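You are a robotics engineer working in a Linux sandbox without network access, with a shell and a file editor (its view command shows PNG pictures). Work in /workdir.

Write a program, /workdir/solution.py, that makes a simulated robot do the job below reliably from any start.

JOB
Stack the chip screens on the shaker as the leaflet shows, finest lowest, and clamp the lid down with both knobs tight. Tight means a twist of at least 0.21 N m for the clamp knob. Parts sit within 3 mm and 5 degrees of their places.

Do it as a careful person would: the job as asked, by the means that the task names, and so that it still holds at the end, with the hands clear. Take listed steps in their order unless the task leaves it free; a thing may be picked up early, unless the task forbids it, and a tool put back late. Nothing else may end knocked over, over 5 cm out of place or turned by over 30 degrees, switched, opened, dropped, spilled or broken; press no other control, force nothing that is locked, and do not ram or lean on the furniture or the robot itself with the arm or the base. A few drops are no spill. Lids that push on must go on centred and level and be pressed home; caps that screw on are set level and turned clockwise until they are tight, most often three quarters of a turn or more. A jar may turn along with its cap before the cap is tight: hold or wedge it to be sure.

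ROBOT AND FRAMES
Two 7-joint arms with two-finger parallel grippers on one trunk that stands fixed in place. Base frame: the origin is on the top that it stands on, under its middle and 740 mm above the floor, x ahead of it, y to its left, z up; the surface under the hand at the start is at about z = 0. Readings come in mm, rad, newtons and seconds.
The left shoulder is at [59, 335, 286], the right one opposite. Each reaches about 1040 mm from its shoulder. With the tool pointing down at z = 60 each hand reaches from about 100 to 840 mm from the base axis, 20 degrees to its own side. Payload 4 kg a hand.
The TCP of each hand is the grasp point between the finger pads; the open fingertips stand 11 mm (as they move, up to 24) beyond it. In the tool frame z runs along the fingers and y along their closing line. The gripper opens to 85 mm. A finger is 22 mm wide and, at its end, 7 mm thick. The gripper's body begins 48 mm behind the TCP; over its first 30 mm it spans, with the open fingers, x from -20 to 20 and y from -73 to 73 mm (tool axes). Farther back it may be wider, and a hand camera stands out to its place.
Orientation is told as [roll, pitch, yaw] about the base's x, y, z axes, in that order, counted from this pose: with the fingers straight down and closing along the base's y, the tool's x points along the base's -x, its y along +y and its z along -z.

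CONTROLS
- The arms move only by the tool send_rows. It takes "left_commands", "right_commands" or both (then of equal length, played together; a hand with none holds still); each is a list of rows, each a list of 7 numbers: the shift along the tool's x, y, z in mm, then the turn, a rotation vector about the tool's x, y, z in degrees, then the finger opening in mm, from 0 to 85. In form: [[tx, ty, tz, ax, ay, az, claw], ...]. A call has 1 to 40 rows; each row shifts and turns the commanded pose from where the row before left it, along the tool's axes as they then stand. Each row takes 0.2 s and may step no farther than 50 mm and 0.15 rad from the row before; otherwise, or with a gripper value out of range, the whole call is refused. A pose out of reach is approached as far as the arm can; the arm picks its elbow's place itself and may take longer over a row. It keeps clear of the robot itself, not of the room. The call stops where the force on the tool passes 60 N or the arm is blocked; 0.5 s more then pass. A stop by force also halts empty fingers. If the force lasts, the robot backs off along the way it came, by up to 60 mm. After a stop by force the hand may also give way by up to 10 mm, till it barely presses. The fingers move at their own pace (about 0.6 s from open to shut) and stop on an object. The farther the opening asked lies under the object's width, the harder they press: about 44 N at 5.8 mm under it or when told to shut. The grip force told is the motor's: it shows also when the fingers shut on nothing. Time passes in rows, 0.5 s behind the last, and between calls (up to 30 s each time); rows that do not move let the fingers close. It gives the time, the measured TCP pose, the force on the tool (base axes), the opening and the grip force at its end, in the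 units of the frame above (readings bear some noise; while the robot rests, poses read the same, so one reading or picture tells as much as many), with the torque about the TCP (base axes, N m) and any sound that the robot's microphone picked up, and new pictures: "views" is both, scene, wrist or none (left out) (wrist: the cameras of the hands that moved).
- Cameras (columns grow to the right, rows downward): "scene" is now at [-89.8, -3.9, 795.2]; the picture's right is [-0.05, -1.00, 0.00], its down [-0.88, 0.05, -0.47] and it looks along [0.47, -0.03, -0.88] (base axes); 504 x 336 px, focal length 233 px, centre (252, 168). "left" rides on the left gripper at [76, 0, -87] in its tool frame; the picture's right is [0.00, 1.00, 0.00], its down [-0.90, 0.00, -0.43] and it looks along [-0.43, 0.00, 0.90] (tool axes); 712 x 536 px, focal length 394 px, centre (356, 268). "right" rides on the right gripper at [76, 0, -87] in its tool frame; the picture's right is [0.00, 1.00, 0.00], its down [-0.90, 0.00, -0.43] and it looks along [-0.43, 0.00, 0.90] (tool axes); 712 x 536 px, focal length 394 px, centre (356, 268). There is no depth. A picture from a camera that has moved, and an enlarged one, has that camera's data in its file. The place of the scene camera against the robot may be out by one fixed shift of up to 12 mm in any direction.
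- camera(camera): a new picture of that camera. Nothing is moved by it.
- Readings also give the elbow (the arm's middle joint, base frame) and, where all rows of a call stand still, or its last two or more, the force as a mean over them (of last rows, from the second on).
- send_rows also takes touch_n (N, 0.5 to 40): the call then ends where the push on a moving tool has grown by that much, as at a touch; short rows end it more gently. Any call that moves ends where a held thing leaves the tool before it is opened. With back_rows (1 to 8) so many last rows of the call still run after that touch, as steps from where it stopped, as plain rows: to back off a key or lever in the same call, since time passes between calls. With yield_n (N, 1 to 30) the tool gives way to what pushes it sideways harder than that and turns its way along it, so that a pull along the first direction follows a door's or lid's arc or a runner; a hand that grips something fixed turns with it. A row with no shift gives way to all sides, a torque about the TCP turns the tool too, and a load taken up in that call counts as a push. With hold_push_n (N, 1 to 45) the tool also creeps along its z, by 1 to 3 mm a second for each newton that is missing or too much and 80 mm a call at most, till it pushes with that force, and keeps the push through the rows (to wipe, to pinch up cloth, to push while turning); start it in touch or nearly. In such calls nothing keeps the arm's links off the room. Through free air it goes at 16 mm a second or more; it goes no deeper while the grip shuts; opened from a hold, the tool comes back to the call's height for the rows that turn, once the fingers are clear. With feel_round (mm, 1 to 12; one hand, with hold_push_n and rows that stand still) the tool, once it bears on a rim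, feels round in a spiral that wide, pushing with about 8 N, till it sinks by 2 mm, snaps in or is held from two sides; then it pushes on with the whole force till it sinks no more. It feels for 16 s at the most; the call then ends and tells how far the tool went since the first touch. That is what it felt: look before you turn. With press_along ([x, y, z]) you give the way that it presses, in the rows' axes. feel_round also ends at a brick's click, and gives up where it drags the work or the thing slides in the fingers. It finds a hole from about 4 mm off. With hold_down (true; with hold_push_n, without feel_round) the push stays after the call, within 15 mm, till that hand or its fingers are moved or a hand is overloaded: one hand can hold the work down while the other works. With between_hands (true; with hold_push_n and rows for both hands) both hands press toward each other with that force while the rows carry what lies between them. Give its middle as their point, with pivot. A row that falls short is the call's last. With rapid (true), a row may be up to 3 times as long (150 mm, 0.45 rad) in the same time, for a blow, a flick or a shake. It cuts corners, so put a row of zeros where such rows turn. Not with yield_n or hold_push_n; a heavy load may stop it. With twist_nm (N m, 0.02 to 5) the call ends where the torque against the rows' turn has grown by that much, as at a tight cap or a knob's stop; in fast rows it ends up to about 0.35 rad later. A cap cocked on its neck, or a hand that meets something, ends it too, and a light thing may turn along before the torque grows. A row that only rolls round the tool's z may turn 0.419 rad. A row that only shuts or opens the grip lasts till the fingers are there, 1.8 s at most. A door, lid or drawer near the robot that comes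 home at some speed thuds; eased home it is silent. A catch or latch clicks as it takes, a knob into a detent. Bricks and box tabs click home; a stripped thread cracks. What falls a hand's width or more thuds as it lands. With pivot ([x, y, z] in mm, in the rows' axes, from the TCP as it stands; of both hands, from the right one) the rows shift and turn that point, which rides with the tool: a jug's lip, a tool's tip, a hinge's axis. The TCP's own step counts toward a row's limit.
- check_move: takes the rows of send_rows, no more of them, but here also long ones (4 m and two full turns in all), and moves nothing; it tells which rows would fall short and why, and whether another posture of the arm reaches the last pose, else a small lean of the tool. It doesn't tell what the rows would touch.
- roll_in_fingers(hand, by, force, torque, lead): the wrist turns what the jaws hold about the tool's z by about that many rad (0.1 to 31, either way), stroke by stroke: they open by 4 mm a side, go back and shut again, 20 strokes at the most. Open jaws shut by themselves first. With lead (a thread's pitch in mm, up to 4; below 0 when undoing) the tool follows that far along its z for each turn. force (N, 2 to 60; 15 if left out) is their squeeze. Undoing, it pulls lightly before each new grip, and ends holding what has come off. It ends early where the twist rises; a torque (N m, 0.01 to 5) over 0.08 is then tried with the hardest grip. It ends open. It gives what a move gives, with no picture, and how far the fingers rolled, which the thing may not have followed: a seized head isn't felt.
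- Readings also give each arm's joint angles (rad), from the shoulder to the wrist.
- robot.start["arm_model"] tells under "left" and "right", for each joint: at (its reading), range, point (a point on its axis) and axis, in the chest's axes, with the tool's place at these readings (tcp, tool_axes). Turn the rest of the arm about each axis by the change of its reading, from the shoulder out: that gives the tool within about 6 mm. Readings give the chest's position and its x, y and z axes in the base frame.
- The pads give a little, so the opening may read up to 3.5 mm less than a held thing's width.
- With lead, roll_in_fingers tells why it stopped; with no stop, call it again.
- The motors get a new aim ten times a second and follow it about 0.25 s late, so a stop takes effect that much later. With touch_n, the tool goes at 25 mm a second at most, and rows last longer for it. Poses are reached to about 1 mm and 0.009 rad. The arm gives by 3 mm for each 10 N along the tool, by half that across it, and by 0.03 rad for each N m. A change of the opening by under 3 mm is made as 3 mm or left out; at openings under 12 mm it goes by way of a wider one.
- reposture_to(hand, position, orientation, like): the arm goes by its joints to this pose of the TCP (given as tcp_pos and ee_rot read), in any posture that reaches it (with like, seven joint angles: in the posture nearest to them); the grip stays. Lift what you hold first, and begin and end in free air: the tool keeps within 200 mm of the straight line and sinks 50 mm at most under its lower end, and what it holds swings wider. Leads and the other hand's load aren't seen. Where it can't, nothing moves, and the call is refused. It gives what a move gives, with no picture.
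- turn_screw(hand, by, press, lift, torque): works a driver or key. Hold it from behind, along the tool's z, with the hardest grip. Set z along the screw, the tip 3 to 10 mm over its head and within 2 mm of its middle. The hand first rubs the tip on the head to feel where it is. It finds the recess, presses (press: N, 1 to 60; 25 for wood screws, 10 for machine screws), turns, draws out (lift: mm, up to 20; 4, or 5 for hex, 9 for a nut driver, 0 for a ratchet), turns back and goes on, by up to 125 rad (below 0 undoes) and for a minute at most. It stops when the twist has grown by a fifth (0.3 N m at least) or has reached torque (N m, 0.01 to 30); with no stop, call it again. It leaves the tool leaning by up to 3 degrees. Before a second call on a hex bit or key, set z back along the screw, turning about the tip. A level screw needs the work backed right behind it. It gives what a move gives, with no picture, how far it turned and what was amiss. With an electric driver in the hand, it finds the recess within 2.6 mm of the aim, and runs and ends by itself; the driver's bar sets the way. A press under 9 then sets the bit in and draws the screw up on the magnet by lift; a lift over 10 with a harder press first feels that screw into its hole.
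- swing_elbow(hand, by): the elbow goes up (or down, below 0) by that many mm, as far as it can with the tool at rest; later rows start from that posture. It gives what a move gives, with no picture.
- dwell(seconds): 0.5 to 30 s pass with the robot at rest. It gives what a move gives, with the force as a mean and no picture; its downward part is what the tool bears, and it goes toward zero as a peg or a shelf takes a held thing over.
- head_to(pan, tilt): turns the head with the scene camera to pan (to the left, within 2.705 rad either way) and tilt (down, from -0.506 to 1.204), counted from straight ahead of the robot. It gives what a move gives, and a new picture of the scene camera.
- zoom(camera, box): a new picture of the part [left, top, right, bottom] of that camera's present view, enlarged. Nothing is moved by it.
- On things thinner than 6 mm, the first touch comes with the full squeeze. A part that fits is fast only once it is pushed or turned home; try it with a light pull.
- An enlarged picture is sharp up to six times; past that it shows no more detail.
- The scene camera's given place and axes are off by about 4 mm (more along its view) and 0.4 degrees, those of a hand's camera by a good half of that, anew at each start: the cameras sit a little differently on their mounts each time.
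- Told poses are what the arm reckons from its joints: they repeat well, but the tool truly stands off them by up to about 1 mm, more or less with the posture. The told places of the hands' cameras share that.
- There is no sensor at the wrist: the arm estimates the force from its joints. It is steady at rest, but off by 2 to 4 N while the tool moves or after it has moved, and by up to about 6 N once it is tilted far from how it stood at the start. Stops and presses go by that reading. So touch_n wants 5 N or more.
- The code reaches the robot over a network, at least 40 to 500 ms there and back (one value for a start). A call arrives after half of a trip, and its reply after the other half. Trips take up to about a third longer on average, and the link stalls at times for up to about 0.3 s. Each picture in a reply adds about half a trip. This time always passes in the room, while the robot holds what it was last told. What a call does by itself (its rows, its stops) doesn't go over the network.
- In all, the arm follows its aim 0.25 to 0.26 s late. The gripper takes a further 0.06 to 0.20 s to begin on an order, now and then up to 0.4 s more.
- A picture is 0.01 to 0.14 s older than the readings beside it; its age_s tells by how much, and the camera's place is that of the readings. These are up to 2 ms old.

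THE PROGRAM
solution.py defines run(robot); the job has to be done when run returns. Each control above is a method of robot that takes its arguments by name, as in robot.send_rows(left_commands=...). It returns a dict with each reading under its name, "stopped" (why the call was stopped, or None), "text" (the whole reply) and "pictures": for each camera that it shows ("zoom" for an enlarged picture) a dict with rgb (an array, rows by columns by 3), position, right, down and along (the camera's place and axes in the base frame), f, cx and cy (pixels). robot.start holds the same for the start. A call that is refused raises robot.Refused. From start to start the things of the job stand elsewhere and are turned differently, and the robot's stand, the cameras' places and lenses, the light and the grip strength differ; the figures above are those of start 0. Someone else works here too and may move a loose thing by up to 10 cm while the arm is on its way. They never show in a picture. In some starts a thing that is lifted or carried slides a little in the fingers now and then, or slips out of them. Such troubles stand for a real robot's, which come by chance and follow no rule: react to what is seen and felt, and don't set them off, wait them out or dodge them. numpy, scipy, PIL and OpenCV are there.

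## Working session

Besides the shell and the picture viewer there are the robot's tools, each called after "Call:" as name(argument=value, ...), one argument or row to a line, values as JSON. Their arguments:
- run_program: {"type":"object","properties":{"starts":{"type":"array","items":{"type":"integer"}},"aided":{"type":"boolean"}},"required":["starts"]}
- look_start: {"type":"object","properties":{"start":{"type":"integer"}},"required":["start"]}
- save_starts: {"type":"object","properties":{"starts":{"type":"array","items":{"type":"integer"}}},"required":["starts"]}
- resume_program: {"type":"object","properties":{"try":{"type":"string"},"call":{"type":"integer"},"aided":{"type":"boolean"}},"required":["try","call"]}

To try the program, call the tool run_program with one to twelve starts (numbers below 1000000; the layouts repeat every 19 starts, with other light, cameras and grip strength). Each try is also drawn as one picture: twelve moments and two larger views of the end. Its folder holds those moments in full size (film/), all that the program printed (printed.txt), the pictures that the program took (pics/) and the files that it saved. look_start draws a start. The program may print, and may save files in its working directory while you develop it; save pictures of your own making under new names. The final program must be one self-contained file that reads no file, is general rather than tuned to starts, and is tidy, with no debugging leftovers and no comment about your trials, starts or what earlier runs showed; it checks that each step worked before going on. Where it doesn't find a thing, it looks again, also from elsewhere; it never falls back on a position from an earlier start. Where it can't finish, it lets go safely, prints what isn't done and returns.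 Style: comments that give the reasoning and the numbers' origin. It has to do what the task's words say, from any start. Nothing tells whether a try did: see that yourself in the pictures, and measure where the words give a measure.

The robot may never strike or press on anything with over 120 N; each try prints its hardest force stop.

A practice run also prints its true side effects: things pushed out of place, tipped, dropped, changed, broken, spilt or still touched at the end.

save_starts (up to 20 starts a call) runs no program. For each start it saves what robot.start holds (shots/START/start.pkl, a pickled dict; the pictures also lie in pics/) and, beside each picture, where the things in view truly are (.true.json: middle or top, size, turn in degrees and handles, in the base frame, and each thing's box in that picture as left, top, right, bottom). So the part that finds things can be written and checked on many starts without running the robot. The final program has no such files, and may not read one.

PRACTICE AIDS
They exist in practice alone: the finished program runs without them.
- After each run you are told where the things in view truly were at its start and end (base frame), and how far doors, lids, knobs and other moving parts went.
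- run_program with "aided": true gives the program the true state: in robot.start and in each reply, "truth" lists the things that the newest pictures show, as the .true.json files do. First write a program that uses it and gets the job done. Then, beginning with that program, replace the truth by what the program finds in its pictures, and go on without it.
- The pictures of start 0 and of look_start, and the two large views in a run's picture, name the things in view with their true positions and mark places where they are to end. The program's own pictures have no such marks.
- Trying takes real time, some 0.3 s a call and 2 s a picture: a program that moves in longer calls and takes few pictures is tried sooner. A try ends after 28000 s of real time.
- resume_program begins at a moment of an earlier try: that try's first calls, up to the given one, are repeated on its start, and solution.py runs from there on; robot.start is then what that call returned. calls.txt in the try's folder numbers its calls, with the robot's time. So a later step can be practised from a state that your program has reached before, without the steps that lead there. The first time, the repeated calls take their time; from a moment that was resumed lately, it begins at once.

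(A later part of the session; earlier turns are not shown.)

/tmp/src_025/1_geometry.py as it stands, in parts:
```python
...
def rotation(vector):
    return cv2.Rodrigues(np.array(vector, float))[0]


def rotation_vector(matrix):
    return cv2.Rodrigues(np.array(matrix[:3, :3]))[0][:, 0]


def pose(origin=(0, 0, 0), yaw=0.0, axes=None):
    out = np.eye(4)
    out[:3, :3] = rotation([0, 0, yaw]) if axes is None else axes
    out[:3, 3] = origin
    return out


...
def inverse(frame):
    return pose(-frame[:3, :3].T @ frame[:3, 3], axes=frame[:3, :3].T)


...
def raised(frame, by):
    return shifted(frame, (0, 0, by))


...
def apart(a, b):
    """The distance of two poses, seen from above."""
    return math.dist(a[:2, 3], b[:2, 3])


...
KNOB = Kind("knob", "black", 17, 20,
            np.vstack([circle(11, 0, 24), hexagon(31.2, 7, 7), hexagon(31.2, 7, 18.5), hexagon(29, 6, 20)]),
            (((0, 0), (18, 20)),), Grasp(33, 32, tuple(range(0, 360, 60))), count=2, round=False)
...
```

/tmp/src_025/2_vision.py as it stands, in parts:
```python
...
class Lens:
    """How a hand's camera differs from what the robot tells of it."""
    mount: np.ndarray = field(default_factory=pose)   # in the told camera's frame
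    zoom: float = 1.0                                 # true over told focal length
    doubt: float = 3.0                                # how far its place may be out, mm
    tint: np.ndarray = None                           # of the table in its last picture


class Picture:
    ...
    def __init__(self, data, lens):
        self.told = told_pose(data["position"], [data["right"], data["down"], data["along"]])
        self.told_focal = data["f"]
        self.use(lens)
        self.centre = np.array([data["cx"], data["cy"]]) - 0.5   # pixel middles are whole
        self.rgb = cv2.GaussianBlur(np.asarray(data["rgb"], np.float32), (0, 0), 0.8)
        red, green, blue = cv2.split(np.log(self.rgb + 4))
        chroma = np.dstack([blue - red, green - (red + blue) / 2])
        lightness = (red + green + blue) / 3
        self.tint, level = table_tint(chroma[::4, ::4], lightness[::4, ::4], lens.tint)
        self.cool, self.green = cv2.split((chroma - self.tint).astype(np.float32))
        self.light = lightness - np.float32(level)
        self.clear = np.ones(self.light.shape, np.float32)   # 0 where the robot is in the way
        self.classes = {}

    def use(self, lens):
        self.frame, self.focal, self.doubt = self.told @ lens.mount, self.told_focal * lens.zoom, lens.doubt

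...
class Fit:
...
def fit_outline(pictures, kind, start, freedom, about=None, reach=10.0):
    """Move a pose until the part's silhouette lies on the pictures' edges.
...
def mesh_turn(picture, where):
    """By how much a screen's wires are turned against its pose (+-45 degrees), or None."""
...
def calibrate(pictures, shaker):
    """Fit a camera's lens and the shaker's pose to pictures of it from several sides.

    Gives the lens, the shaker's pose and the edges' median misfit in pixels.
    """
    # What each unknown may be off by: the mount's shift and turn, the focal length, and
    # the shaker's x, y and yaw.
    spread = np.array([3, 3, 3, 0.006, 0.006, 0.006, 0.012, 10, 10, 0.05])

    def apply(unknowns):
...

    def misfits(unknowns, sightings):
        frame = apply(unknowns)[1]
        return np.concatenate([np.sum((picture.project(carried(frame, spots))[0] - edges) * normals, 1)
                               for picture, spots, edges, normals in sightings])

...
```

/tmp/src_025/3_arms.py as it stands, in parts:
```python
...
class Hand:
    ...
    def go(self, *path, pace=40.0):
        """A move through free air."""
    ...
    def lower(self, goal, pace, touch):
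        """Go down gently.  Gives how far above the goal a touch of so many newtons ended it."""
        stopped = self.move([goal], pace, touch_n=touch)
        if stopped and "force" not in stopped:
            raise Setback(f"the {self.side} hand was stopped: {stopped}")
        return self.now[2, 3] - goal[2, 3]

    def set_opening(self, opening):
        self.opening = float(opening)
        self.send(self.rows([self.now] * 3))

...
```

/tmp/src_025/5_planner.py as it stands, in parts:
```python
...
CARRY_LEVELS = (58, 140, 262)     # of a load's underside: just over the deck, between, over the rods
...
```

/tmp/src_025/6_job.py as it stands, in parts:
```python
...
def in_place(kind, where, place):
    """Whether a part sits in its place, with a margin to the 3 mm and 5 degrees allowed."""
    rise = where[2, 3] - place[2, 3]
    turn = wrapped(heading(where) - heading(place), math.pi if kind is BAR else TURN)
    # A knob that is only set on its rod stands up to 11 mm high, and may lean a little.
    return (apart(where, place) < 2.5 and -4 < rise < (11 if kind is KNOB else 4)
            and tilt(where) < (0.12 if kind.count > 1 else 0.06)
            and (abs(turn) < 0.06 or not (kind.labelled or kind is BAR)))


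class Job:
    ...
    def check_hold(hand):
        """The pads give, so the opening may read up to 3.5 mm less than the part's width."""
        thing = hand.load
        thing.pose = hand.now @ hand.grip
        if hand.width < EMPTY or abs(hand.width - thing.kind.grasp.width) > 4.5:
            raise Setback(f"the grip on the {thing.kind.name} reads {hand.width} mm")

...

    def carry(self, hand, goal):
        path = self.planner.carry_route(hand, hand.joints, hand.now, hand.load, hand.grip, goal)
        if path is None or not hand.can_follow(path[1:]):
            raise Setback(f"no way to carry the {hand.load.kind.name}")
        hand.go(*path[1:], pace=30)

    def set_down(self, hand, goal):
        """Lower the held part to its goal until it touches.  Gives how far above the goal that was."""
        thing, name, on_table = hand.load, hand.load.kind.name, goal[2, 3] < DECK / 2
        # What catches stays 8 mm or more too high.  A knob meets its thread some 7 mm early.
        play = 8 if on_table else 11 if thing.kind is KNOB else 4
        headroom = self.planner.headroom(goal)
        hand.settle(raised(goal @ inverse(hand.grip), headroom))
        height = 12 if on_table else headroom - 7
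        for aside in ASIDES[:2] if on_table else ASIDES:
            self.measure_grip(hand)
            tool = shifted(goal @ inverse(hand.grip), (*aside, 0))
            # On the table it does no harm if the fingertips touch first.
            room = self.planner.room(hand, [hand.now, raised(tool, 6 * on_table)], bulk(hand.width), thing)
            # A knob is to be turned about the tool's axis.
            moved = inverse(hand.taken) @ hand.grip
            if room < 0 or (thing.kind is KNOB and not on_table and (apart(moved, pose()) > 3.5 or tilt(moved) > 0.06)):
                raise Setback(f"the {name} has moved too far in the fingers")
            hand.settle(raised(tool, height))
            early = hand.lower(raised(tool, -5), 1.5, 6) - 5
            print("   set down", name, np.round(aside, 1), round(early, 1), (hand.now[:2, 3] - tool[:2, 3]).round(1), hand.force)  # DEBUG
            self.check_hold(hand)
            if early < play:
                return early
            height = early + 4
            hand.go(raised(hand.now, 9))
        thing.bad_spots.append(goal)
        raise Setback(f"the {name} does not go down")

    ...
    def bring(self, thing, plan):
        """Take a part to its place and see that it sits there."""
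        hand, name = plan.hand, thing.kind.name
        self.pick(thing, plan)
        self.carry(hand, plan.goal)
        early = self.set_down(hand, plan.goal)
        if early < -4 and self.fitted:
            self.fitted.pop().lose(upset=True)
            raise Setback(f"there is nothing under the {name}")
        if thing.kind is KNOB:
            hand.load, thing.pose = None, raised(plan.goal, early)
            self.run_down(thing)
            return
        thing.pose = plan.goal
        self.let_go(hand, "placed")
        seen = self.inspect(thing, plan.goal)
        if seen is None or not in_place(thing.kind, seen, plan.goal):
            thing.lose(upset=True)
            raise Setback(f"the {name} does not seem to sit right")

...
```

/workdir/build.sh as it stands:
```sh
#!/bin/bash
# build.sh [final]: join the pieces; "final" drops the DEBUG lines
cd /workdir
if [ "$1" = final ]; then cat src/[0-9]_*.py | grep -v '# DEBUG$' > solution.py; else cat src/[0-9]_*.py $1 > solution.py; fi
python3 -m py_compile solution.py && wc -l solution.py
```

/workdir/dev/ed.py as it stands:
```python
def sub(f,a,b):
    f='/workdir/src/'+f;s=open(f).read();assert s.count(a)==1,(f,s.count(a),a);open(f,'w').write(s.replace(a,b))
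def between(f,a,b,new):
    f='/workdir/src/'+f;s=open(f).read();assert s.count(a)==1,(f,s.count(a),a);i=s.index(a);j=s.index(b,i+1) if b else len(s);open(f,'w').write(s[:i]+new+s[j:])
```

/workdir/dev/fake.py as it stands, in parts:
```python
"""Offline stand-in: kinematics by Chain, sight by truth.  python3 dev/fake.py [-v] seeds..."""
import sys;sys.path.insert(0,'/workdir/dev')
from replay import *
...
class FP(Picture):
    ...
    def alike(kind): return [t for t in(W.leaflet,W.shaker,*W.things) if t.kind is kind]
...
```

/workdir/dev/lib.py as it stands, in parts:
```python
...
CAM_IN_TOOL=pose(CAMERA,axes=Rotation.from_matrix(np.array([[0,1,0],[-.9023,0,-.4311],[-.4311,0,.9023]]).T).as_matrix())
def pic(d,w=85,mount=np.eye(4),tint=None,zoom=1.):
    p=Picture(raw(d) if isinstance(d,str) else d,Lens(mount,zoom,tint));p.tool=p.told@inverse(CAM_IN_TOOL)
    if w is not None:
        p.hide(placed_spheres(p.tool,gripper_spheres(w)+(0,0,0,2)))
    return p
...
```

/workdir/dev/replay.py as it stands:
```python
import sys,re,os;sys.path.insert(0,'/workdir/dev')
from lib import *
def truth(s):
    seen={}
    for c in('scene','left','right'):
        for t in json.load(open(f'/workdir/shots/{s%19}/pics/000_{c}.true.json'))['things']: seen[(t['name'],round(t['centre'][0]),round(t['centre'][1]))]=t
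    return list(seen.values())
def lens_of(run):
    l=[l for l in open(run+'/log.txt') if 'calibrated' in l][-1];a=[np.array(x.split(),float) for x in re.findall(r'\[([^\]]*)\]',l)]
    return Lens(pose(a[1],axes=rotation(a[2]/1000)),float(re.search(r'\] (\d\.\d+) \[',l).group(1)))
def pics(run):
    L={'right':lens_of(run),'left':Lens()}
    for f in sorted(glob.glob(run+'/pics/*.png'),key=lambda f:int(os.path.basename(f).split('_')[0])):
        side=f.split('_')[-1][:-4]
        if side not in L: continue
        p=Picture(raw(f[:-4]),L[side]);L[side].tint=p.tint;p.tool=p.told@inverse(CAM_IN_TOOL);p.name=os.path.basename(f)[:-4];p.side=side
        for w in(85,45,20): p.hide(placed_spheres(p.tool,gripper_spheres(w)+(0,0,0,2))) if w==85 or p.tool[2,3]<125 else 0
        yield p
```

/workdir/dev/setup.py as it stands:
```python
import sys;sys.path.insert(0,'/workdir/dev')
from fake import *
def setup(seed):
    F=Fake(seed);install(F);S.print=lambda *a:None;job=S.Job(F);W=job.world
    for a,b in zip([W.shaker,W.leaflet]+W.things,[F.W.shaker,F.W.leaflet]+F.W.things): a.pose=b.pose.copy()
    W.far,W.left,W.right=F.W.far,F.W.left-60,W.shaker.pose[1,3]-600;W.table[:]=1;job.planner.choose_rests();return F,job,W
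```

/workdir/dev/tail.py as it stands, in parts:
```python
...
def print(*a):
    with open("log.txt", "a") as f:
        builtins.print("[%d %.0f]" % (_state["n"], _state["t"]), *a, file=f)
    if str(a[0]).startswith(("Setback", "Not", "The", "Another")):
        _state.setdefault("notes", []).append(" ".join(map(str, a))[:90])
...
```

```bash
cd /workdir; grep -n "zoom\|told_focal\|\.depth\b" src/*.py dev/fake.py dev/setup.py dev/vis.py | grep -v "self.depth\[" | cut -c1-170; cat dev/ed.py; grep -h "inspect knob" runs/025_start113/log.txt runs/025_start118/log.txt | cut -c1-100 | head -30
```

```text
src/2_vision.py:35:    zoom: float = 1.0                                 # true over told focal length
src/2_vision.py:49:        self.told_focal = data["f"]
src/2_vision.py:63:        self.frame, self.focal, self.doubt = self.told @ lens.mount, self.told_focal * lens.zoom, lens.doubt
src/2_vision.py:188:        self.picture, self.depth = picture, picture.project(self.spots)[1]
src/2_vision.py:189:        self.scale = picture.focal / np.median(self.depth)   # pixels to the mm
src/3_arms.py:85:        self.depth = None  # how far along the fingers it seemed to be in pictures
src/6_job.py:203:        print("calibrated", lens.mount[:3, 3].round(2), (1000 * rotation_vector(lens.mount)).round(1), round(lens.zoom, 4), shaker[:2, 3].round(2), round
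src/6_job.py:266:        hand.load, hand.depth, thing.state = thing, None, "held"
src/6_job.py:291:        was = hand.depth  # DEBUG
src/6_job.py:292:        if has_swung or hand.depth is None:
src/6_job.py:293:            hand.depth = depth
src/6_job.py:294:        elif slid.support > 0.7 and abs(depth - hand.depth) > 1.3:
src/6_job.py:295:            thing.pose, hand.depth = shifted(thing.pose, hand.now[:3, 2] * (depth - hand.depth)), depth
src/6_job.py:297:        print("   grip", thing.kind.name, hand.side[0], hand.width, "depth %.1f" % (depth - (hand.grip[2, 3] if was is None else was)), "SWUNG" if has_sw

def sub(f,a,b):
    f='/workdir/src/'+f;s=open(f).read();assert s.count(a)==1,(f,s.count(a),a);open(f,'w').write(s.replace(a,b))
def between(f,a,b,new):
    f='/workdir/src/'+f;s=open(f).read();assert s.count(a)==1,(f,s.count(a),a);i=s.index(a);j=s.index(b,i+1) if b else len(s);open(f,'w').write(s[:i]+new+s[j:])
[533 994]    inspect knob [-0.2 -0.  -2.3] [ 0.1 -0.5  1.2] s0.91 v1.00 e0.17
[622 1296]    inspect knob [ 0.5 -0.2 -1.5] [ 0.5  1.1 -1.4] s1.00 v1.00 e0.17
[624 1304]    inspect knob [ 0.1  0.1 -1.1] [-0.1  0.3  0. ] s0.91 v1.00 e0.19
[653 1348]    inspect knob [-0.1  0.1 -2.7] [-0.3  0.   0.6] s0.97 v1.00 e0.15
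[681 1388]    inspect knob [ 0.  -0.1 -2.9] [ 0.3 -0.  29.8] s0.96 v1.00 e0.17
[683 1394]    inspect knob [ 0.2  0.1 -0.8] [-0.3  0.6 -0.5] s0.89 v1.00 e0.22
[708 1432]    inspect knob [ 0.3 -0.1 -3.1] [ 0.4  0.6 31.1] s0.93 v1.00 e0.15
[710 1436]    inspect knob [-0.   0.1 -2.5] [-0.3  0.   0.6] s0.97 v1.00 e0.16
[734 1471]    inspect knob [-0.  -0.  -2.3] [  0.    0.1 -11.2] s0.84 v1.00 e0.27
[736 1477]    inspect knob [0.3 0.1 0.5] [-0.4  0.9 -0.1] s0.79 v1.00 e0.24
[764 1518]    inspect knob [ 0.3  0.2 -1. ] [ -0.8   0.6 -14.2] s1.00 v1.00 e0.11
[766 1522]    inspect knob [-0.1  0.1 -2.1] [-0.2 -0.3 -0.5] s1.00 v1.00 e0.17
[792 1560]    inspect knob [ 0.   0.1 -1.9] [-0.1  0.2 -2.6] s0.83 v1.00 e0.22
[794 1566]    inspect knob [ 0.5  0.1 -0.5] [0.  1.3 0.1] s0.77 v1.00 e0.23
[815 1596]    inspect knob [ 0.2 -0.1 -1.5] [ 0.1 -0.   5.1] s1.00 v1.00 e0.12
[817 1600]    inspect knob [-0.3  0.1 -2.4] [-0.2 -0.5 -0. ] s0.84 v1.00 e0.18
[845 1641]    inspect knob [-0.   0.1 -2.6] [-0.2 -0.1 -1.9] s0.95 v1.00 e0.12
[847 1646]    inspect knob [ 0.4  0.1 -0.1] [-0.4  1.1 -0.2] s0.75 v1.00 e0.23
[875 1687]    inspect knob [ 0.4  0.2 -1. ] [-0.6  0.8 -0.2] s1.00 v1.00 e0.10
[442 826]    inspect knob [-0.1 -0.  -0.8] [-0.  -0.4  0.2] s0.79 v1.00 e0.20
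[551 1104]    inspect knob [-0.1  0.  -0.5] [-0.1 -0.2 15.1] s1.00 v1.00 e0.16
[553 1111]    inspect knob [ 0.1 -0.   0.2] [-0.   0.4 -1. ] s0.76 v1.00 e0.24
[582 1152]    inspect knob [ 0.1  0.  -0.3] [-0.1  0.3 -0.6] s0.97 v1.00 e0.18
[610 1188]    inspect knob [-0.1 -0.2 -1. ] [ 0.4 -0.3 29.9] s0.94 v1.00 e0.19
[612 1194]    inspect knob [0.1 0.1 0.2] [-0.1  0.3 -0.3] s0.76 v1.00 e0.20
[640 1230]    inspect knob [-0.  -0.1 -0.5] [  0.2   0.1 -28.1] s1.00 v1.00 e0.17
[642 1236]    inspect knob [-0.1  0.1 -0.4] [-0.2 -0.1  0.5] s0.86 v1.00 e0.22
[670 1273]    inspect knob [ 0.1 -0.1 -0.9] [  0.1   0.1 -30. ] s0.97 v1.00 e0.19
[672 1278]    inspect knob [-0.1 -0.   0.7] [ 0.2 -0.4 -1.1] s0.89 v1.00 e0.21
[700 1314]    inspect knob [ 0.  -0.  -0.3] [-0.   0.1 30.5] s0.93 v1.00 e0.19
```

```bash
cd /workdir; grep -h "set down" runs/025_start*/log.txt | sed 's/.*set down //' | awk '{printf "%s | ", $0} END {print ""}' | sed 's/\] \[[^]]*\] |/] |/g' | tr '|' '\n' | sed 's/^ *//' | sort -s -k1,1 | awk '{printf "%s; ", $0}' | sed 's/ screen//g; s/\[0 0\] //g' | fold -w 220
```

```text
; blue -0.1 [ 0.3 -0.1] ; blue 0.3 [-1.  -0.2] ; blue -0.6 [ 0.2 -0.8] ; blue -0.3 [ 0.2 -1.1] ; blue 7.7 [0.8 1. ] ; blue 7.9 [0.1 0.2] ; blue [1. 0.] 7.8 [ 0.4 -0. ] ; blue [-1.  0.] -0.1 [-0.3 -0.3] ; blue 0.1 [-0.1 -
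0.6] ; blue 6.4 [-1.3 -0.8] ; blue 0.6 [0.5 0.6] ; blue 3.0 [ 0.5 -0.1] ; blue 2.8 [-0.   0.1] ; blue 1.1 [-0.6  0.3] ; blue -0.6 [-0.5  0.4] ; blue 0.3 [0.4 0.5] ; blue -0.0 [-0.  -0.4] ; blue -0.2 [ 0.8 -0.2] ; blue 0.
1 [-0.4 -0.6] ; catch pan 0.2 [-0.1  0.2] ; catch pan 0.5 [ 0.8 -0.1] ; catch pan -0.4 [-0.4 -0.1] ; catch pan 0.3 [ 0.3 -0.1] ; catch pan 0.2 [0.5 0. ] ; catch pan 0.2 [-0.5 -0.2] ; catch pan 0.3 [-0.5  0.3] ; catch pan
 3.9 [-0.6  0.3] ; catch pan 0.4 [ 0.7 -0. ] ; catch pan -0.3 [-0.1  0.3] ; catch pan 0.0 [-0.8  0.1] ; catch pan 0.1 [-0.5  0.5] ; catch pan 0.8 [-0.2  0.1] ; catch pan 0.0 [-0.6  0.5] ; catch pan 0.3 [ 0.  -0.3] ; clam
p bar 0.1 [-0.1 -0.6] ; clamp bar 13.5 [0.2 0.3] ; clamp bar 0.7 [ 0.2 -0. ] ; clamp bar 12.4 [-0.6  0.5] ; clamp bar 6.7 [-0.1 -0.1] ; clamp bar [1. 0.] 4.9 [0.1 0. ] ; clamp bar [-1.  0.] -0.4 [0.7 0.3] ; clamp bar 1.6
 [ 0.6 -0.4] ; clamp bar 0.4 [-0.6  0.3] ; clamp bar 0.1 [0.2 0.2] ; clamp bar 0.2 [ 0.4 -1.1] ; clamp bar 0.0 [0.7 0.6] ; clamp bar 0.5 [0. 0.] ; clamp bar -1.6 [ 0.1 -0.4] ; clamp bar 12.1 [-0.   0.4] ; clamp bar 0.2 [
-0.9  0.2] ; clamp bar 1.2 [0.2 0.5] ; clamp bar -0.0 [-0.5  0. ] ; clamp bar 5.7 [-0.8  0.1] ; clamp bar 0.7 [-0.1 -1. ] ; green 0.3 [0.6 0.4] ; green 0.2 [-0.9 -0.1] ; green 0.1 [-0.6 -0.8] ; green 0.2 [-0.2 -0.7] ; gr
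een -0.2 [ 0.4 -0.1] ; green 0.5 [-0.5  0.2] ; green 0.3 [-0.7  0.2] ; green -0.1 [0.  0.2] ; green 1.3 [0.2 0.2] ; green -0.0 [-0.1  0.1] ; green 0.1 [-0.1 -0. ] ; knob 7.2 [0.9 1.2] ; knob 1.7 [-0.3 -1.7] ; knob 7.9 [0
.7 1.3] ; knob 0.5 [-0.2 -0.2] ; knob 18.9 [ 0.8 -0.3] ; knob 19.0 [ 0.8 -0.1] ; knob [1. 0.] 7.4 [ 0.7 -1.4] ; knob 7.0 [-0.8 -0.8] ; knob 0.4 [0.3 0.1] ; knob 7.1 [-0.4 -0.5] ; knob -0.2 [ 0.4 -0. ] ; knob 16.9 [-0.2 -
0.4] ; knob 7.1 [-0.2 -0.6] ; knob -0.0 [-0.1 -0.3] ; knob 16.2 [0.  0.1] ; knob 6.4 [-0.6 -0.6] ; knob -0.0 [-0.5  0.1] ; knob 7.6 [ 0.4 -0.5] ; knob -0.1 [0.6 0. ] ; knob 7.2 [-0.2 -0.4] ; knob 7.1 [0.  0.2] ; knob 0.1
 [0.2 0.1] ; knob 17.8 [-0.1  0.1] ; knob 8.6 [ 1.6 -0. ] ; knob 7.1 [ 0.3 -0.3] ; knob -0.1 [0.  0.1] ; knob 6.5 [-0.6  0.4] ; knob 7.2 [0.1 0.2] ; knob 17.5 [-0.3 -0.3] ; knob 11.7 [-0.4 -0.3] ; knob [1. 0.] 7.0 [-1.8 
-0.6] ; knob -0.1 [ 0.  -0.2] ; knob 7.5 [-0.3  1. ] ; knob -0.2 [-0.7 -0. ] ; knob 17.6 [-0.1  0.4] ; knob 17.7 [-0.7  0.2] ; knob [1. 0.] 18.3 [ 0.3 -0.3] ; knob [-1.  0.] 6.9 [-1.2  0.6] ; knob 0.3 [-0.4  0.4] ; knob 
7.2 [-0.8 -0.4] ; knob -0.0 [-0.2 -0.9] ; knob 7.0 [-0.1 -0.3] ; lid 0.4 [ 0.7 -0.2] ; lid -0.2 [ 0.4 -0.5] ; lid 0.1 [ 0.3 -0.4] ; lid 0.6 [ 0.2 -0.3] ; lid 7.3 [ 0.9 -0.1] ; lid -0.1 [0.5 0.8] ; lid 0.2 [-0.1  1. ] ; l
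id 0.7 [0.  0.9] ; lid -0.0 [-0.4 -0.2] ; lid 0.0 [-0.3  0.3] ; lid 0.0 [-0.7  0.3] ; lid 0.4 [0.4 0.1] ; red 8.0 [0.7 0.1] ; red -0.1 [-0.1  0.3] ; red 1.7 [ 1.1 -0. ] ; red 4.6 [-0.2  0.2] ; red -0.4 [ 0.1 -0.2] ; red 
0.5 [ 0.1 -0.5] ; red -0.0 [-0.1  1. ] ; red 0.2 [-0.2 -0.7] ; red -0.3 [0.7 0. ] ; red -3.9 [ 0.4 -0.1] ; red 0.1 [-0.2  0. ] ; red 0.1 [0.5 0.5] ; red 0.3 [ 0.4 -0. ] ; red 0.2 [-0.  -0.4] ; red -0.3 [-0.3  0.3] ; red 
-1.1 [0.5 0.1] ; red 0.0 [-0.   0.6] ; washer 24.8 [0.2 0.7] ; washer 0.1 [-0.1 -0.7] ; washer 0.3 [ 0.1 -0.2] ; washer 24.7 [-0.6  0.5] ; washer 23.7 [-0.2 -0.7] ; washer [1. 0.] 0.2 [ 0.  -1.2] ; washer 1.4 [ 0.3 -0.1]
 ; washer -0.2 [0.1 0.1] ; washer 17.7 [0. 1.] ; washer 1.5 [0.3 0.4] ; washer 0.2 [0.1 0.7] ; washer 0.6 [-0.2 -0.3] ; washer 0.2 [-0.2  0.1] ; washer 0.1 [0.1 0.1] ; washer 0.2 [0.2 0. ] ; washer 23.2 [0.6 0.3] ; washe
r 0.2 [ 0.3 -0.1] ; washer -0.1 [0.3 0.1] ; washer 0.1 [ 0.1 -0.5] ; washer 1.0 [0.  0.5] ; washer 0.2 [ 0.2 -0. ] ; washer -0.1 [0.  0.2] ; washer 0.1 [ 0.2 -0.4] ; washer 1.3 [-0.3  0.7] ; washer 0.3 [0.1 0.7] ; washer
 0.3 [0.3 0.7] ; washer 0.5 [0.1 0.3] ; washer 0.0 [0.2 0.4] ; washer -0.1 [-0.  -0.7] ; washer -0.1 [-0.1 -0.3] ; washer -0.0 [0.5 0.2] ; washer 0.0 [-0.7 -0.1] ; washer 0.1 [0.3 0.3] ; yellow 0.2 [-1.   0.3] ; yellow 3
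.5 [-0.7  0.7] ; yellow 0.2 [-0.3  0.2] ; yellow -0.1 [-0.   0.7] ; yellow 0.3 [-0.   0.1] ; yellow -0.1 [ 0.9 -0.1] ; yellow 0.1 [0.3 0.3] ; yellow 0.3 [ 0.9 -0.3] ; yellow 5.4 [0.7 0.6] ; yellow 2.3 [0.3 0.2] ; yellow 
8.0 [ 0.8 -0. ] ; yellow -0.1 [-1.  -0.3] ; yellow -0.1 [-0.   0.6] ; 
```

```bash
cd /workdir; cp -r src /tmp/src_025b; cat > /tmp/e.py <<'EOF'
import sys;sys.path.insert(0,'/workdir/dev')
from ed import *
sub('2_vision.py','''    """How a hand's camera differs from what the robot tells of it."""
    mount: np.ndarray = field(default_factory=pose)   # in the told camera's frame
    zoom: float = 1.0                                 # true over told focal length
''','''    """How a hand's camera differs from what the robot tells of it."""
    mount: np.ndarray = field(default_factory=pose)   # in the told camera's frame
''')
sub('2_vision.py','''        self.told_focal = data["f"]
        self.use(lens)
''','''        self.use(lens)
        self.focal = data["f"]
''')
sub('2_vision.py','''        self.frame, self.focal, self.doubt = self.told @ lens.mount, self.told_focal * lens.zoom, lens.doubt
''','''        self.frame, self.doubt = self.told @ lens.mount, lens.doubt
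''')
between('2_vision.py','''    """Fit a camera's lens and the shaker's pose''','''    def misfits(''','''    """Fit a camera's mount and the shaker's pose to pictures of it from several sides.

    Gives the lens, the shaker's pose and the edges' median misfit in pixels.
    """
    # What each unknown may be off by: the mount's shift and turn, the shaker's x, y and yaw.
    spread = np.array([3, 3, 3, 0.006, 0.006, 0.006, 10, 10, 0.05])

    def apply(unknowns):
        change = unknowns * spread
        lens = Lens(pose(change[:3], axes=rotation(change[3:6])), doubt=0.5)
        for picture in pictures:
            picture.use(lens)
        return lens, shaker @ pose((*change[6:8], 0), change[8])

''')
sub('3_arms.py','''        self.depth = None  # how far along the fingers it seemed to be in pictures
''','')
sub('6_job.py',' round(lens.zoom, 4),',' 1.0,')
between('6_job.py','''        hand.load, hand.depth, thing.state = thing, None, "held"''','''    def carry(self''','''        hand.load, thing.state = thing, "held"
        hand.grip = hand.taken = inverse(hand.now) @ thing.pose
        hand.set_opening(0)
        self.check_hold(hand)
        hand.go(raised(hand.now, CARRY_LEVELS[0]), pace=15)
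        self.measure_grip(hand)

    def measure_grip(self, hand):
        """Fit the held part's pose in the fingers: it may have slid, or swung between the pads."""
        self.check_hold(hand)
        thing, picture, pads = hand.load, self.picture(hand), hand.now @ pose((0, 0, 17))
        slid = fit_outline([picture], thing.kind, thing.pose, (6, 3, 6, 0.003, 0.003, 0.05), pads, 5)
        starts = [pads @ pose(axes=rotation((0, swing, 0))) @ inverse(pads) @ thing.pose
                  for swing in (0, -0.25, 0.25)]
        swung = max((fit_outline([picture], thing.kind, start, (8, 3, 10, 0.03, 0.3, 0.05), pads, 12)
                     for start in starts), key=lambda fit: fit.merit)
        # The freer fit is the less exact, so it has to be clearly the better one.
        fit = swung if swung.merit > slid.merit + 0.15 else slid
        print("   grip", thing.kind.name, hand.side[0], hand.width, "SWUNG" if fit is swung else "", *["| %s %s s%.2f v%.2f e%.2f" % (((inverse(hand.now) @ f.pose)[:3, 3] - hand.taken[:3, 3]).round(1), np.degrees(rotation_vector(inverse(hand.now) @ f.pose @ inverse(hand.taken))).round(1), f.support, f.in_view, f.error) for f in (slid, swung)])  # DEBUG
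        # What was known stands against a poor picture, and against the left camera's own error.
        if fit.support > 0.7 and not (hand is self.left and alike(fit.pose, thing.pose, 8, 0.1)):
            turn = mesh_turn(picture, fit.pose) if thing.kind.labelled else None
            thing.pose = fit.pose @ pose(yaw=turn or 0)
        hand.grip = inverse(hand.now) @ thing.pose

''')
sub('6_job.py','''play = 8 if on_table else 11 if thing.kind is KNOB else 4
''','''play = 8 if on_table else 11 if thing.kind is KNOB else 4.5
''')
sub('6_job.py','early = hand.lower(raised(tool, -5), 1.5, 6) - 5','early = hand.lower(raised(tool, -8), 1.5, 6) - 8')
sub('6_job.py','if early < -4 and self.fitted:','if early < -7 and self.fitted:')
sub('6_job.py','apart(where, place) < 2.5 and','apart(where, place) < 2.2 and')
EOF
python /tmp/e.py; grep -n "Lens(" dev/*.py src/*.py | cut -c1-200; sed -n 1,200p dev/fake.py
```

```text
dev/calexp.py:22:    L=Lens();ps=[]
dev/fake.py:185:    S.__dict__.update(fit_fallen=fit_fallen,rough_poses=rough_poses,detect=detect,believable=believable,fit_lying=fit_lying,fit_outline=fit_outline,mesh_turn=mesh_turn,label_signs=labe
dev/gripexp.py:11:    L=Lens();ps=[]
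dev/gripexp2.py:10:    L=Lens();ps=[]
dev/lib.py:14:    p=Picture(raw(d) if isinstance(d,str) else d,Lens(mount,zoom,tint));p.tool=p.told@inverse(CAM_IN_TOOL)
dev/replay.py:10:    return Lens(pose(a[1],axes=rotation(a[2]/1000)),float(re.search(r'\] (\d\.\d+) \[',l).group(1)))
dev/replay.py:12:    L={'right':lens_of(run),'left':Lens()}
src/2_vision.py:434:        lens = Lens(pose(change[:3], axes=rotation(change[3:6])), doubt=0.5)
src/3_arms.py:80:        self.lens = Lens()
"""Offline stand-in: kinematics by Chain, sight by truth.  python3 dev/fake.py [-v] seeds..."""
import sys;sys.path.insert(0,'/workdir/dev')
from replay import *
import io,contextlib,traceback,random
SH=[(415,-35),(415,-185),(415,-85),(415,15),(415,15),(415,15),(415,-285),(415,-185),(365,-335),(365,65),(415,-85),(415,-85),(415,-85),(415,-185),(415,65),(365,-85),(415,-285),(415,-385),(415,-85)]
NAME={'catch pan':PAN,'screen lid':LID,'nylon washer':WASHER,'clamp knob':KNOB,'clamp bar':BAR,**{k.name:k for k in SCREENS}}
def free(W,kind,p,skip,m=4):
    sx,sy=W.shaker.pose[:2,3]
    return 40<p[0,3]<sx+328-kind.radius and sy-600+kind.radius*.6<p[1,3] and W.clearance(placed_spheres(p,np.column_stack([(pts:=np.vstack([kind.outline,kind.outline*(.5,.5,1),[(0,0,kind.height)]])),np.full(len(pts),3.5)])),skip)>m
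def layout(seed):
    s=seed%19;rng=np.random.default_rng(seed);W=World();sx,sy=SH[s]
    W.shaker.pose=pose((sx,sy,0));W.leaflet.pose=pose((sx+124,sy-200,0));W.far,W.left,W.right=sx+328,sy+975,-2000
    for t in truth(s):
        if t['name'].startswith('lea'): W.leaflet.pose=pose((t['centre'][0]-95,t['centre'][1],0),math.radians(t['yaw']+90))
        if t['name'] in NAME:
            th=next((x for x in W.things if x.kind is NAME[t['name']] and x.pose is None),None)
            if th: th.pose=pose((*t['centre'][:2],0),math.radians(t['yaw']+(90 if th.kind.labelled or th.kind is BAR else 0)))
    for th in W.things:
        while th.pose is None:
            p=pose((rng.uniform(80,560),sy+rng.uniform(-400,400),0),rng.uniform(-3,3))
            if free(W,th.kind,p,th,20): th.pose=p
    if seed>=19:
        for th in W.things:
            if th.kind.labelled or th.kind is KNOB: th.pose=pose(th.pose[:3,3],rng.uniform(-3.14,3.14))
        for k in rng.choice(len(W.things),3 if seed<1000 else 11,replace=False): nudge(W,W.things[k],rng)
    return W,rng
def nudge(W,th,rng):
    for _ in range(50):
        a,d=rng.uniform(0,TURN),rng.uniform(30,100)
        p=shifted(th.pose,(d*math.cos(a),d*math.sin(a),0))@pose(yaw=rng.uniform(-.5,.5))
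        if free(W,th.kind,p,th,10): th.pose=p;return
class Refused(Exception): pass
class Keep(dict):
    def clear(s): pass
class Fake:
    Refused=Refused
    def __init__(s,seed):
        s.W,s.rng=layout(seed);s.start=pickle.load(open(f'/workdir/shots/{seed%19}/start.pkl','rb'));s.start['pictures']={}
        s.ch={k:Chain(s.start,k) for k in('left','right')};s.q={k:np.array(s.start[k+'_joint angles']) for k in s.ch}
        s.w={k:85. for k in s.ch};s.held={k:None for k in s.ch};s.t=0;s.n=0;s.warn=[];s.turns={};s.picks=0;s.repos=0;s.shots=0;s.least=99
        s.slip=float(os.environ.get('SLIP',0));s.nudge=float(os.environ.get('NUDGE',0))
    def tool(s,k): return s.ch[k].forward(s.q[k])[0]
    def reply(s,stopped=None,**x):
        r={'stopped':stopped,'t':s.t,'text':'',**x};s.n+=1
        for k in s.ch:
            T=s.tool(k);r.update({k+'_tcp_pos':T[:3,3].tolist(),k+'_ee_rot':Rotation.from_matrix(T[:3,:3]@TOOL_DOWN).as_euler('xyz').tolist(),k+'_joint angles':s.q[k].tolist(),k+'_gripper_width':s.w[k],k+'_force':[0,0,0],k+'_torque':[0,0,s.twist(k)]})
        return r
    def twist(s,k):
        th=s.held[k] and s.held[k][0]
        if th and th.kind is KNOB and 200<th.pose[2,3]<KNOB_Z-1.2: s.turns[th]=True;return .5
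        return 0
    def arm(s,k,q=None):
        q=s.q[k] if q is None else q;T=s.ch[k].forward(q)[0]
        return np.vstack([s.ch[k].link_spheres(q),placed_spheres(T,bulk(s.w[k]))])
    def check(s,k):
        sp=s.arm(k);T=s.tool(k);o=s.arm('left' if k=='right' else 'right')
        near=min(s.W.standing()[2:],key=lambda t:math.dist(t.pose[:3,3],T[:3,3]))
        g=s.W.clearance(sp,near if math.dist(near.pose[:3,3],T[:3,3])<95 and not s.held[k] else None);s.least=min(s.least,g)
        if g<0: s.warn.append(f'hit {k} {g:.0f} at {T[:3,3].round()} n{s.n}')
        g=(cdist(sp[:,:3],o[:,:3])-sp[:,3:]-o[:,3]).min()
        if g<0: s.warn.append(f'arms {g:.0f} at {T[:3,3].round()} n{s.n}')
        if s.held[k]:
            th,G=s.held[k];th.pose=T@G
    def ik(s,k,q,T):
        for _ in range(3):
            n=s.ch[k].reach(q,T,rounds=8)
            if n is None: return None
            tool,points,axes=s.ch[k].forward(n);miss=np.append((T[:3,3]-tool[:3,3])/300,rotation_vector(T@inverse(tool)))
            n=n+np.linalg.pinv(np.vstack([np.cross(axes,tool[:3,3]-points).T/300,axes.T]))@miss
            lim=s.ch[k].limits+(-.05,.05);lim[3,0]=.05
            return n if np.all((n>lim[:,0])&(n<lim[:,1])) else None
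    def send_rows(s,left_commands=None,right_commands=None,touch_n=None,**o):
        k,rows=('left',left_commands) if left_commands else('right',right_commands);T=s.tool(k);s.t+=.9
        assert len(rows)<=40
        for r in rows:
            assert np.linalg.norm(r[:3])<=50 and np.linalg.norm(np.radians(r[3:6]))<=.15,r
            T=T@pose(r[:3],axes=rotation(np.radians(r[3:6])));s.t+=.2
            q=s.ik(k,s.q[k],T)
            if q is None: s.warn.append(f'short {k} {T[:3,3].round()} {s.q[k].round(1)} n{s.n}');break
            if s.held[k] and touch_n:
                th,G=s.held[k];P=T@G;sx,sy=s.W.shaker.pose[:2,3]
                floor=min([z for kk,y,z in PLACES if kk is th.kind and math.dist(P[:2,3],(sx,sy+y))<3],default=0)+(6.5 if th.kind is KNOB and P[2,3]>100 else 0)
                if P[2,3]<floor: 
                    s.q[k]=s.ik(k,s.q[k],raised(T,floor-P[2,3]));s.check(k);return s.reply('force grew by as much as was asked')
            s.q[k]=q;s.grip(k,r[6]);s.check(k)
            if s.held[k] and not touch_n and s.rng.random()<s.slip:
                th=s.held[k][0];p=pose((*th.pose[:2,3],0),heading(th.pose))
                if 20<th.pose[2,3] and not(th.kind is KNOB and 220<th.pose[2,3]<250) and free(s.W,th.kind,p,th):
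                    if s.rng.random()<.5 and th.kind.count==1: p=p@pose(axes=rotation(circle(.2,0,36)[s.rng.integers(36)]));p=raised(p,-carried(p,th.kind.outline)[:,2].min())
                    th.pose,th.state,s.held[k],s.w[k]=p,'loose',None,0.;print('FAKE slip',th.kind.name);return s.reply('the held thing left the tool')
        return s.reply()
    def grip(s,k,w):
        T=s.tool(k)
        if s.held[k]:
            th=s.held[k][0]
            if w>th.kind.grasp.width:
                th.state='loose';s.held[k]=None;s.w[k]=w
                if th.pose[2,3]<20:
                    if th.pose[2,3]>2 or not free(s.W,th.kind,th.pose,th,0): s.warn.append(f'bad release {th.kind.name} {th.pose[:3,3].round()}')
                    th.pose=pose((*th.pose[:2,3],0),heading(th.pose))
            return
        if w==0 and s.w[k]>0:
            for th in s.W.things:
                if th.state!='held' and any(mismatch(th.pose@g,T)[0]<4 for lean in LEANS for g in grasps(th.kind,lean) if math.dist(th.pose[:3,3],T[:3,3])<100):
                    s.held[k]=(th,inverse(T)@th.pose);th.state='held';s.w[k]=th.kind.grasp.width;s.picks+=1;return
        s.w[k]=w
    def check_move(s,left_commands=None,right_commands=None):
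        k,rows=('left',left_commands) if left_commands else('right',right_commands);T=s.tool(k);q=s.q[k]
        for r in rows:
            N=T@pose(r[:3],axes=rotation(np.radians(r[3:6])))
            for P in in_steps([T,N],45):
                q=s.ik(k,q,P)
                if q is None: print('FAKE check short');return{k+' hand would fall short':1}
            T=N
        return {}
    def reposture_to(s,hand,position,orientation,like):
        a=s.q[hand];b=s.ik(hand,np.array(like),pose(position,axes=Rotation.from_euler('xyz',orientation).as_matrix()@TOOL_DOWN));s.repos+=1
        for u in np.linspace(0,1,25): s.q[hand]=a+u*(b-a);s.check(hand)
        s.t+=2+np.abs(b-a).max()*1.2;return s.reply()
    def roll_in_fingers(s,hand,by,force,torque,lead):
        T=s.tool(hand);th=min((t for t in s.W.things if t.kind is KNOB),key=lambda t:apart(t.pose,T));assert apart(th.pose,T)<3
        s.held[hand]=None;th.state='loose';s.w[hand]=41.;left=(th.pose[2,3]-KNOB_Z+1.2)/1.25;d=min(by/TURN,max(left,0))
        th.pose=raised(th.pose,-d*1.25)@pose(yaw=-d*TURN);s.q[hand]=s.ik(hand,s.q[hand],raised(T,-d*1.25));s.t+=8+d*25;s.turns[th]=left<=by/TURN
        return s.reply('the twist at the wrist rose to the torque asked for' if s.turns[th] else None,**{'fingers rolled':d*TURN})
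    def dwell(s,seconds): s.t+=seconds;return s.reply()
class FP(Picture):
    def __init__(s,T):
        s.frame=T@CAM_IN_TOOL;s.focal=394.;s.centre=np.array([355.5,267.5]);s.clear=np.ones((536,712),np.float32);s.tint=None;s.doubt=.5
def install(F):
    W=F.W
    def picture(job,hand,data=None):
        p=FP(hand.now);other=job.left if hand is job.right else job.right;F.t+=.4;F.shots+=1
        p.hide(np.vstack([placed_spheres(hand.now,gripper_spheres(hand.width)+(0,0,0,2)),other.spheres()]))
        sx,sy=W.shaker.pose[:2,3];m=np.zeros((536,712),np.float32)
        g=np.mgrid[0:536,0:712];ray=np.dstack([(g[1]-355.5)/394,(g[0]-267.5)/394,np.ones((536,712))])@p.frame[:3,:3].T
        at=p.frame[:2,3]+ray[...,:2]*(p.frame[2,3]/np.maximum(-ray[...,2:],1e-3))
        m[(at[...,0]>-100)&(at[...,0]<sx+328)&(at[...,1]>sy-600)&(at[...,1]<sy+975)]=1
        p.ids=np.full(m.shape,-1,np.int32)
        bodies=[(t,carried(t.pose,t.kind.outline if t.kind is not LEAFLET else block((0,193),(-210,210),[0]).tolist()+block([193],(-210,210),[265]).tolist())) for t in(W.leaflet,W.shaker,*W.things)]
        bodies+=[(None,circle(52,z)+(x,y,0)) for x,y,z in[(0,0,0)]]+[(None,np.vstack([circle(50,0),circle(50,min(340,p.frame[2,3]-60))])+(60,y,0)) for y in(-330,330)]
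        for i,(t,pts) in sorted(enumerate(bodies),key=lambda b:-np.linalg.norm(b[1][1].mean(0)-p.frame[:3,3])):
            px,dep=p.project(pts)
            if (dep>5).all() or (t is W.leaflet and (dep>5).mean()>.6):
                hull=cv2.convexHull(px.clip(-4e3,4e3).astype(np.int32));cv2.fillConvexPoly(m,hull,0);cv2.fillConvexPoly(p.ids,hull,i)
        p.classes=Keep({"table":m});p.bodies=[b[0] for b in bodies];return p
    def share(p,t):
        spots,px,n=silhouette(p,carried(t.pose,t.kind.outline));mine=(p.ids==p.bodies.index(t)).astype(np.float32)
        if (p.project(spots)[1]<=5).any(): return 0,0,1
        return p.at(p.clear,px[None])[0].mean(),p.at(p.clear*mine,(px-2*n)[None])[0].mean(),394/np.median(p.project(spots)[1])
    def mkfit(p,t,where=None):
        v,u,sc=share(p,t);return Fit(t.pose.copy() if where is None else where,u/max(v,1e-6),v,1.,.1,sc)
    def sym(t,near):
        if t.kind.round: return pose(t.pose[:3,3],heading(near))
        if t.kind in(KNOB,BAR): return pose(t.pose[:3,3],heading(near)+wrapped(heading(t.pose)-heading(near),TURN/6 if t.kind is KNOB else math.pi))
        return t.pose.copy()
    def alike(kind): return [t for t in(W.leaflet,W.shaker,*W.things) if t.kind is kind]
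    def detect(p,kind,floor=0.):
        fits=[mkfit(p,t,sym(t,pose())) for t in alike(kind) if not t.askew and apart(t.pose,p.frame)<2.3*p.frame[2,3]]
        return [f for f in fits if believable(p,kind,f)]
    def believable(p,kind,f): return f.support>.65 and f.in_view>(.25 if kind is LEAFLET else .8 if kind.count>1 else .55) and f.scale*kind.radius>7
    def fit_lying(p,kind,start,reach=8):
        t=min(alike(kind),key=lambda t:math.dist(t.pose[:3,3],start[:3,3]))
        if t.askew: return Fit(start,0,1,0,9,1)
        return mkfit(p,t,sym(t,start)) if math.dist(t.pose[:3,3],start[:3,3])<10 else Fit(start,0,1,0,9,1)
    def fit_outline(p,kind,start,freedom,about=None,reach=10):
        t=min(alike(kind),key=lambda t:math.dist(t.pose[:3,3],start[:3,3]))
        if math.dist(t.pose[:3,3],start[:3,3])>15: return Fit(start,0,1,0,9,1)
        return Fit(sym(t,start) if tilt(t.pose)<.01 else t.pose@pose(yaw=heading(sym(t,start))-heading(t.pose)),1,.9,1,.1,2)
    def fit_fallen(ps,kind,guesses,possible):
        ok=[t for t in alike(kind) if possible(t.pose) and sum(share(p,t)[1]>.5 for p in ps)>1]
        return ok[0].pose.copy() if ok else None
    def rough_poses(p,kind,floor,least): return [pose((*t.pose[:2,3],floor)) for t in alike(kind) if share(p,t)[1]>.5]
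    def mesh_turn(p,where):
        t=min(W.things,key=lambda t:math.dist(t.pose[:3,3],where[:3,3]))
        return wrapped(heading(t.pose)-heading(where),QUARTER) if t.state=='held' or share(p,t)[2]>1 and apart(t.pose,p.frame)<p.frame[2,3] else None
    real_signs=S.label_signs
    def label_signs(p,kind,where):
        t=alike(kind)[0];mine=(p.ids==p.bodies.index(t)).astype(np.float32);img=mine.copy()
        a,z=(x.ravel() for x in np.meshgrid(np.linspace(-.3,.3,60),np.linspace(15,29,30)))
        if carried(inverse(t.pose),p.frame[:3,3])[0]<-60:
            for u,v in p.project(carried(t.pose,np.stack([-60*np.cos(a),60*np.sin(a),z],1)))[0].round().astype(int):
                if 0<=u<712 and 0<=v<536: img[v,u]=0
        p.classes[kind.colour]=img;return real_signs(p,kind,where)
    saved={k:getattr(S,k) for k in'fit_fallen rough_poses detect believable fit_lying fit_outline mesh_turn label_signs calibrate'.split()}
    S.__dict__.update(fit_fallen=fit_fallen,rough_poses=rough_poses,detect=detect,believable=believable,fit_lying=fit_lying,fit_outline=fit_outline,mesh_turn=mesh_turn,label_signs=label_signs,calibrate=lambda ps,sh:(Lens(),W.shaker.pose.copy(),.2))
    S.Job.picture=picture;FP.use=lambda s,l:None
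    return saved
def attempt(seed,verbose):
    F=Fake(seed);saved=install(F);log=[];t0=time.process_time()
    def pr(*a):
        line='[%d %.0f] '%(F.n,F.t)+' '.join(map(str,a));log.append(line)
        if verbose and not line.split('] ')[1].startswith(('   grip','   mesh','   inspect','   set down','   rolled','   stroke')): print(line[:200])
    S.print=pr
    try: S.run(F)
    except Exception: pr('CRASH',traceback.format_exc()[-900:]);print(log[-1])
    S.__dict__.update(saved);sx,sy=F.W.shaker.pose[:2,3]
    done=sum(any(t.kind is k and math.dist(t.pose[:3,3],(sx,sy+y,z))<3 and (not k.labelled or abs(heading(t.pose))<.08) for t in F.W.things) for k,y,z in PLACES)
    notes=[l.split('] ',1)[1][:60] for l in log if 'Setback' in l or 'Not ' in l or 'no way' in l or 'stays' in l or 'Another' in l]
    ok=done==11 and sum(F.turns.values())==2
    print(seed,'OK' if ok else f'FAIL {done}','t%d cpu%d picks%d rep%d pics%d gap%.0f'%(F.t,time.process_time()-t0,F.picks,F.repos,F.shots,F.least),len(notes),list(dict.fromkeys(notes))[:3] or '',F.warn[:2] or '',flush=True)
```

```bash
cd /workdir; sed -i 's/def pic(d,w=85,mount=np.eye(4),tint=None,zoom=1.):/def pic(d,w=85,mount=np.eye(4),tint=None):/; s/Lens(mount,zoom,tint)/Lens(mount,tint=tint)/' dev/lib.py; sed -i "s/return Lens(pose(a\[1\],axes=rotation(a\[2\]\/1000)),float.*/return Lens(pose(a[1],axes=rotation(a[2]\/1000)),0.5)/" dev/replay.py; cat dev/many.sh; dev/many.sh 0 3 8 17; awk 'length>120 && !/# DEBUG/ {print FILENAME": "FNR": "length}' src/*.py; awk '{print length}' src/*.py | sort -n | uniq -c | awk '$2>105 && $2<125' | tr '\n' ';'
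```

```text
#!/bin/bash
# many.sh seeds...: run the stand-in on two processors
export OMP_NUM_THREADS=1 OPENBLAS_NUM_THREADS=1 OPENCV_FOR_THREADS_NUM=1
printf '%s\n' "$@" | xargs -P2 -n1 timeout 400 python3 /workdir/dev/fake.py 2>&1 | sort -n -s -k1,1 | cut -c1-260
0 OK t1279 cpu61 picks26 rep3 pics112 gap2 0  
3 OK t1321 cpu63 picks28 rep1 pics121 gap2 0  
8 OK t1355 cpu139 picks28 rep5 pics122 gap2 0  
17 OK t1244 cpu110 picks26 rep3 pics111 gap2 0  
      6 106;      5 107;     10 108;      4 109;      6 110;      4 111;      1 112;      1 113;      3 114;      2 115;      2 117;      1 120;
```

```bash
cd /workdir; for f in runs/*/log.txt; do grep -q "stop: send_rows.*left the tool" $f && { echo "== $f"; grep -B2 -A3 "stop: send_rows.*left the tool" $f | grep -v Setback | cut -c1-110; }; done 2>/dev/null | head -120; ls runs | wc -l; grep -l "left the tool" runs/*/printed.txt | wc -l
```

```text
== runs/016_start14/log.txt
[292 553]    grip clamp bar 26.0 [0.2 0.  1.7] [ 0.  -2.4  0.1] s0.86 v0.56 e0.18
[292 553]    grip clamp bar 26.0 [-1.3 -0.1  3.7] [ 0.9 -1.1  0.1] s0.88 v0.55 e0.18
[294 555]    stop: send_rows stopped in row 6 (right hand): the held thing left the tool; the commanded pose i
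[299 571] fit clamp bar [216.8 118.2] -45  tool yaw -135 -90
[313 591]    grip clamp bar 26.0 [0.4 0.6 1.6] [-0.  -2.4  0. ] s0.86 v0.53 e0.21
== runs/021_start103/log.txt
[13 42] found [('shaker', 366.0, -334.0), ('leaflet', 493.0, -534.0), ('catch pan', 459.0, -93.0), ('blue scre
[13 42]    relay washer right 0.3 [ 236. -417.] [ 150. -700.]
[26 65]    stop: send_rows stopped in row 2 (right hand): the held thing left the tool; the commanded pose is 
[34 84]    located washer [ 230.2 -410.8    0.5] tilt 7.3 yaw 0 3
[40 120]    located washer [ 229.8 -411.2    0. ] tilt 0.0 yaw 0 3
== runs/021_start105/log.txt
[47 272]    inspect catch pan [-0.2 -0.2  0.7] [-0.1  0.   0. ] s0.97 v0.90 e0.12
[51 281]    relay blue screen right 0.3 [ 177. -435.] [ 270. -640.]
[63 461]    stop: send_rows stopped in row 5 (right hand): the held thing left the tool; the commanded pose is
[71 480]    located blue screen [ 173.9 -434.7    0. ] tilt 0.0 yaw 8 3
[77 496]    located blue screen [ 173.9 -434.8    0. ] tilt 0.0 yaw 8 3
== runs/021_start110/log.txt
[202 789]    inspect red screen [0.8 0.7 0.2] [ 0.  -0.2  0.7] s1.00 v0.90 e0.22
[202 789] fit lid [ 392.1 -304.3] 0  tool yaw 135 135
[212 818]    stop: send_rows stopped in row 5 (right hand): the held thing left the tool; the commanded pose i
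[220 838]    located lid [ 392.3 -306.4    0. ] tilt 0.0 yaw 0 3
[226 861]    located lid [ 391.8 -306.3    0. ] tilt 0.0 yaw 0 3
== runs/025_start115/log.txt
[216 448] fit lid [ 429. -377.] 0  tool yaw 105 105
[228 469]    grip lid r 26.1 depth -0.4  | [ 0.8 -0.2  0. ] [-0.   0.   0.8] s0.76 v0.60 e0.18 | [ 0.7 -0.3 -0
[229 471]    stop: send_rows stopped in row 5 (right hand): the held thing left the tool; the commanded pose i
[237 490]    located lid [ 436.4 -372.7    0. ] tilt 0.0 yaw 0 3
[243 507]    located lid [ 436.2 -373.     0. ] tilt 0.0 yaw 0 3
[243 507] fit lid [ 436.2 -373. ] 0  tool yaw 105 105
[255 525]    grip lid r 26.1 depth -0.5  | [ 0.4 -0.1  0. ] [-0.   0.  -1.1] s0.76 v0.60 e0.23 | [ 0.3 -0.2 -0
[256 527]    stop: send_rows stopped in row 5 (right hand): the held thing left the tool; the commanded pose i
[264 546]    located lid [ 441.6 -373.2    0. ] tilt 0.0 yaw 0 3
[270 563]    located lid [ 441.1 -373.5    0. ] tilt 0.0 yaw 0 3
63
0
```

```bash
cd /workdir; ./build.sh dev/tail.py; python -c "import solution"
```

```text
2070 solution.py
```

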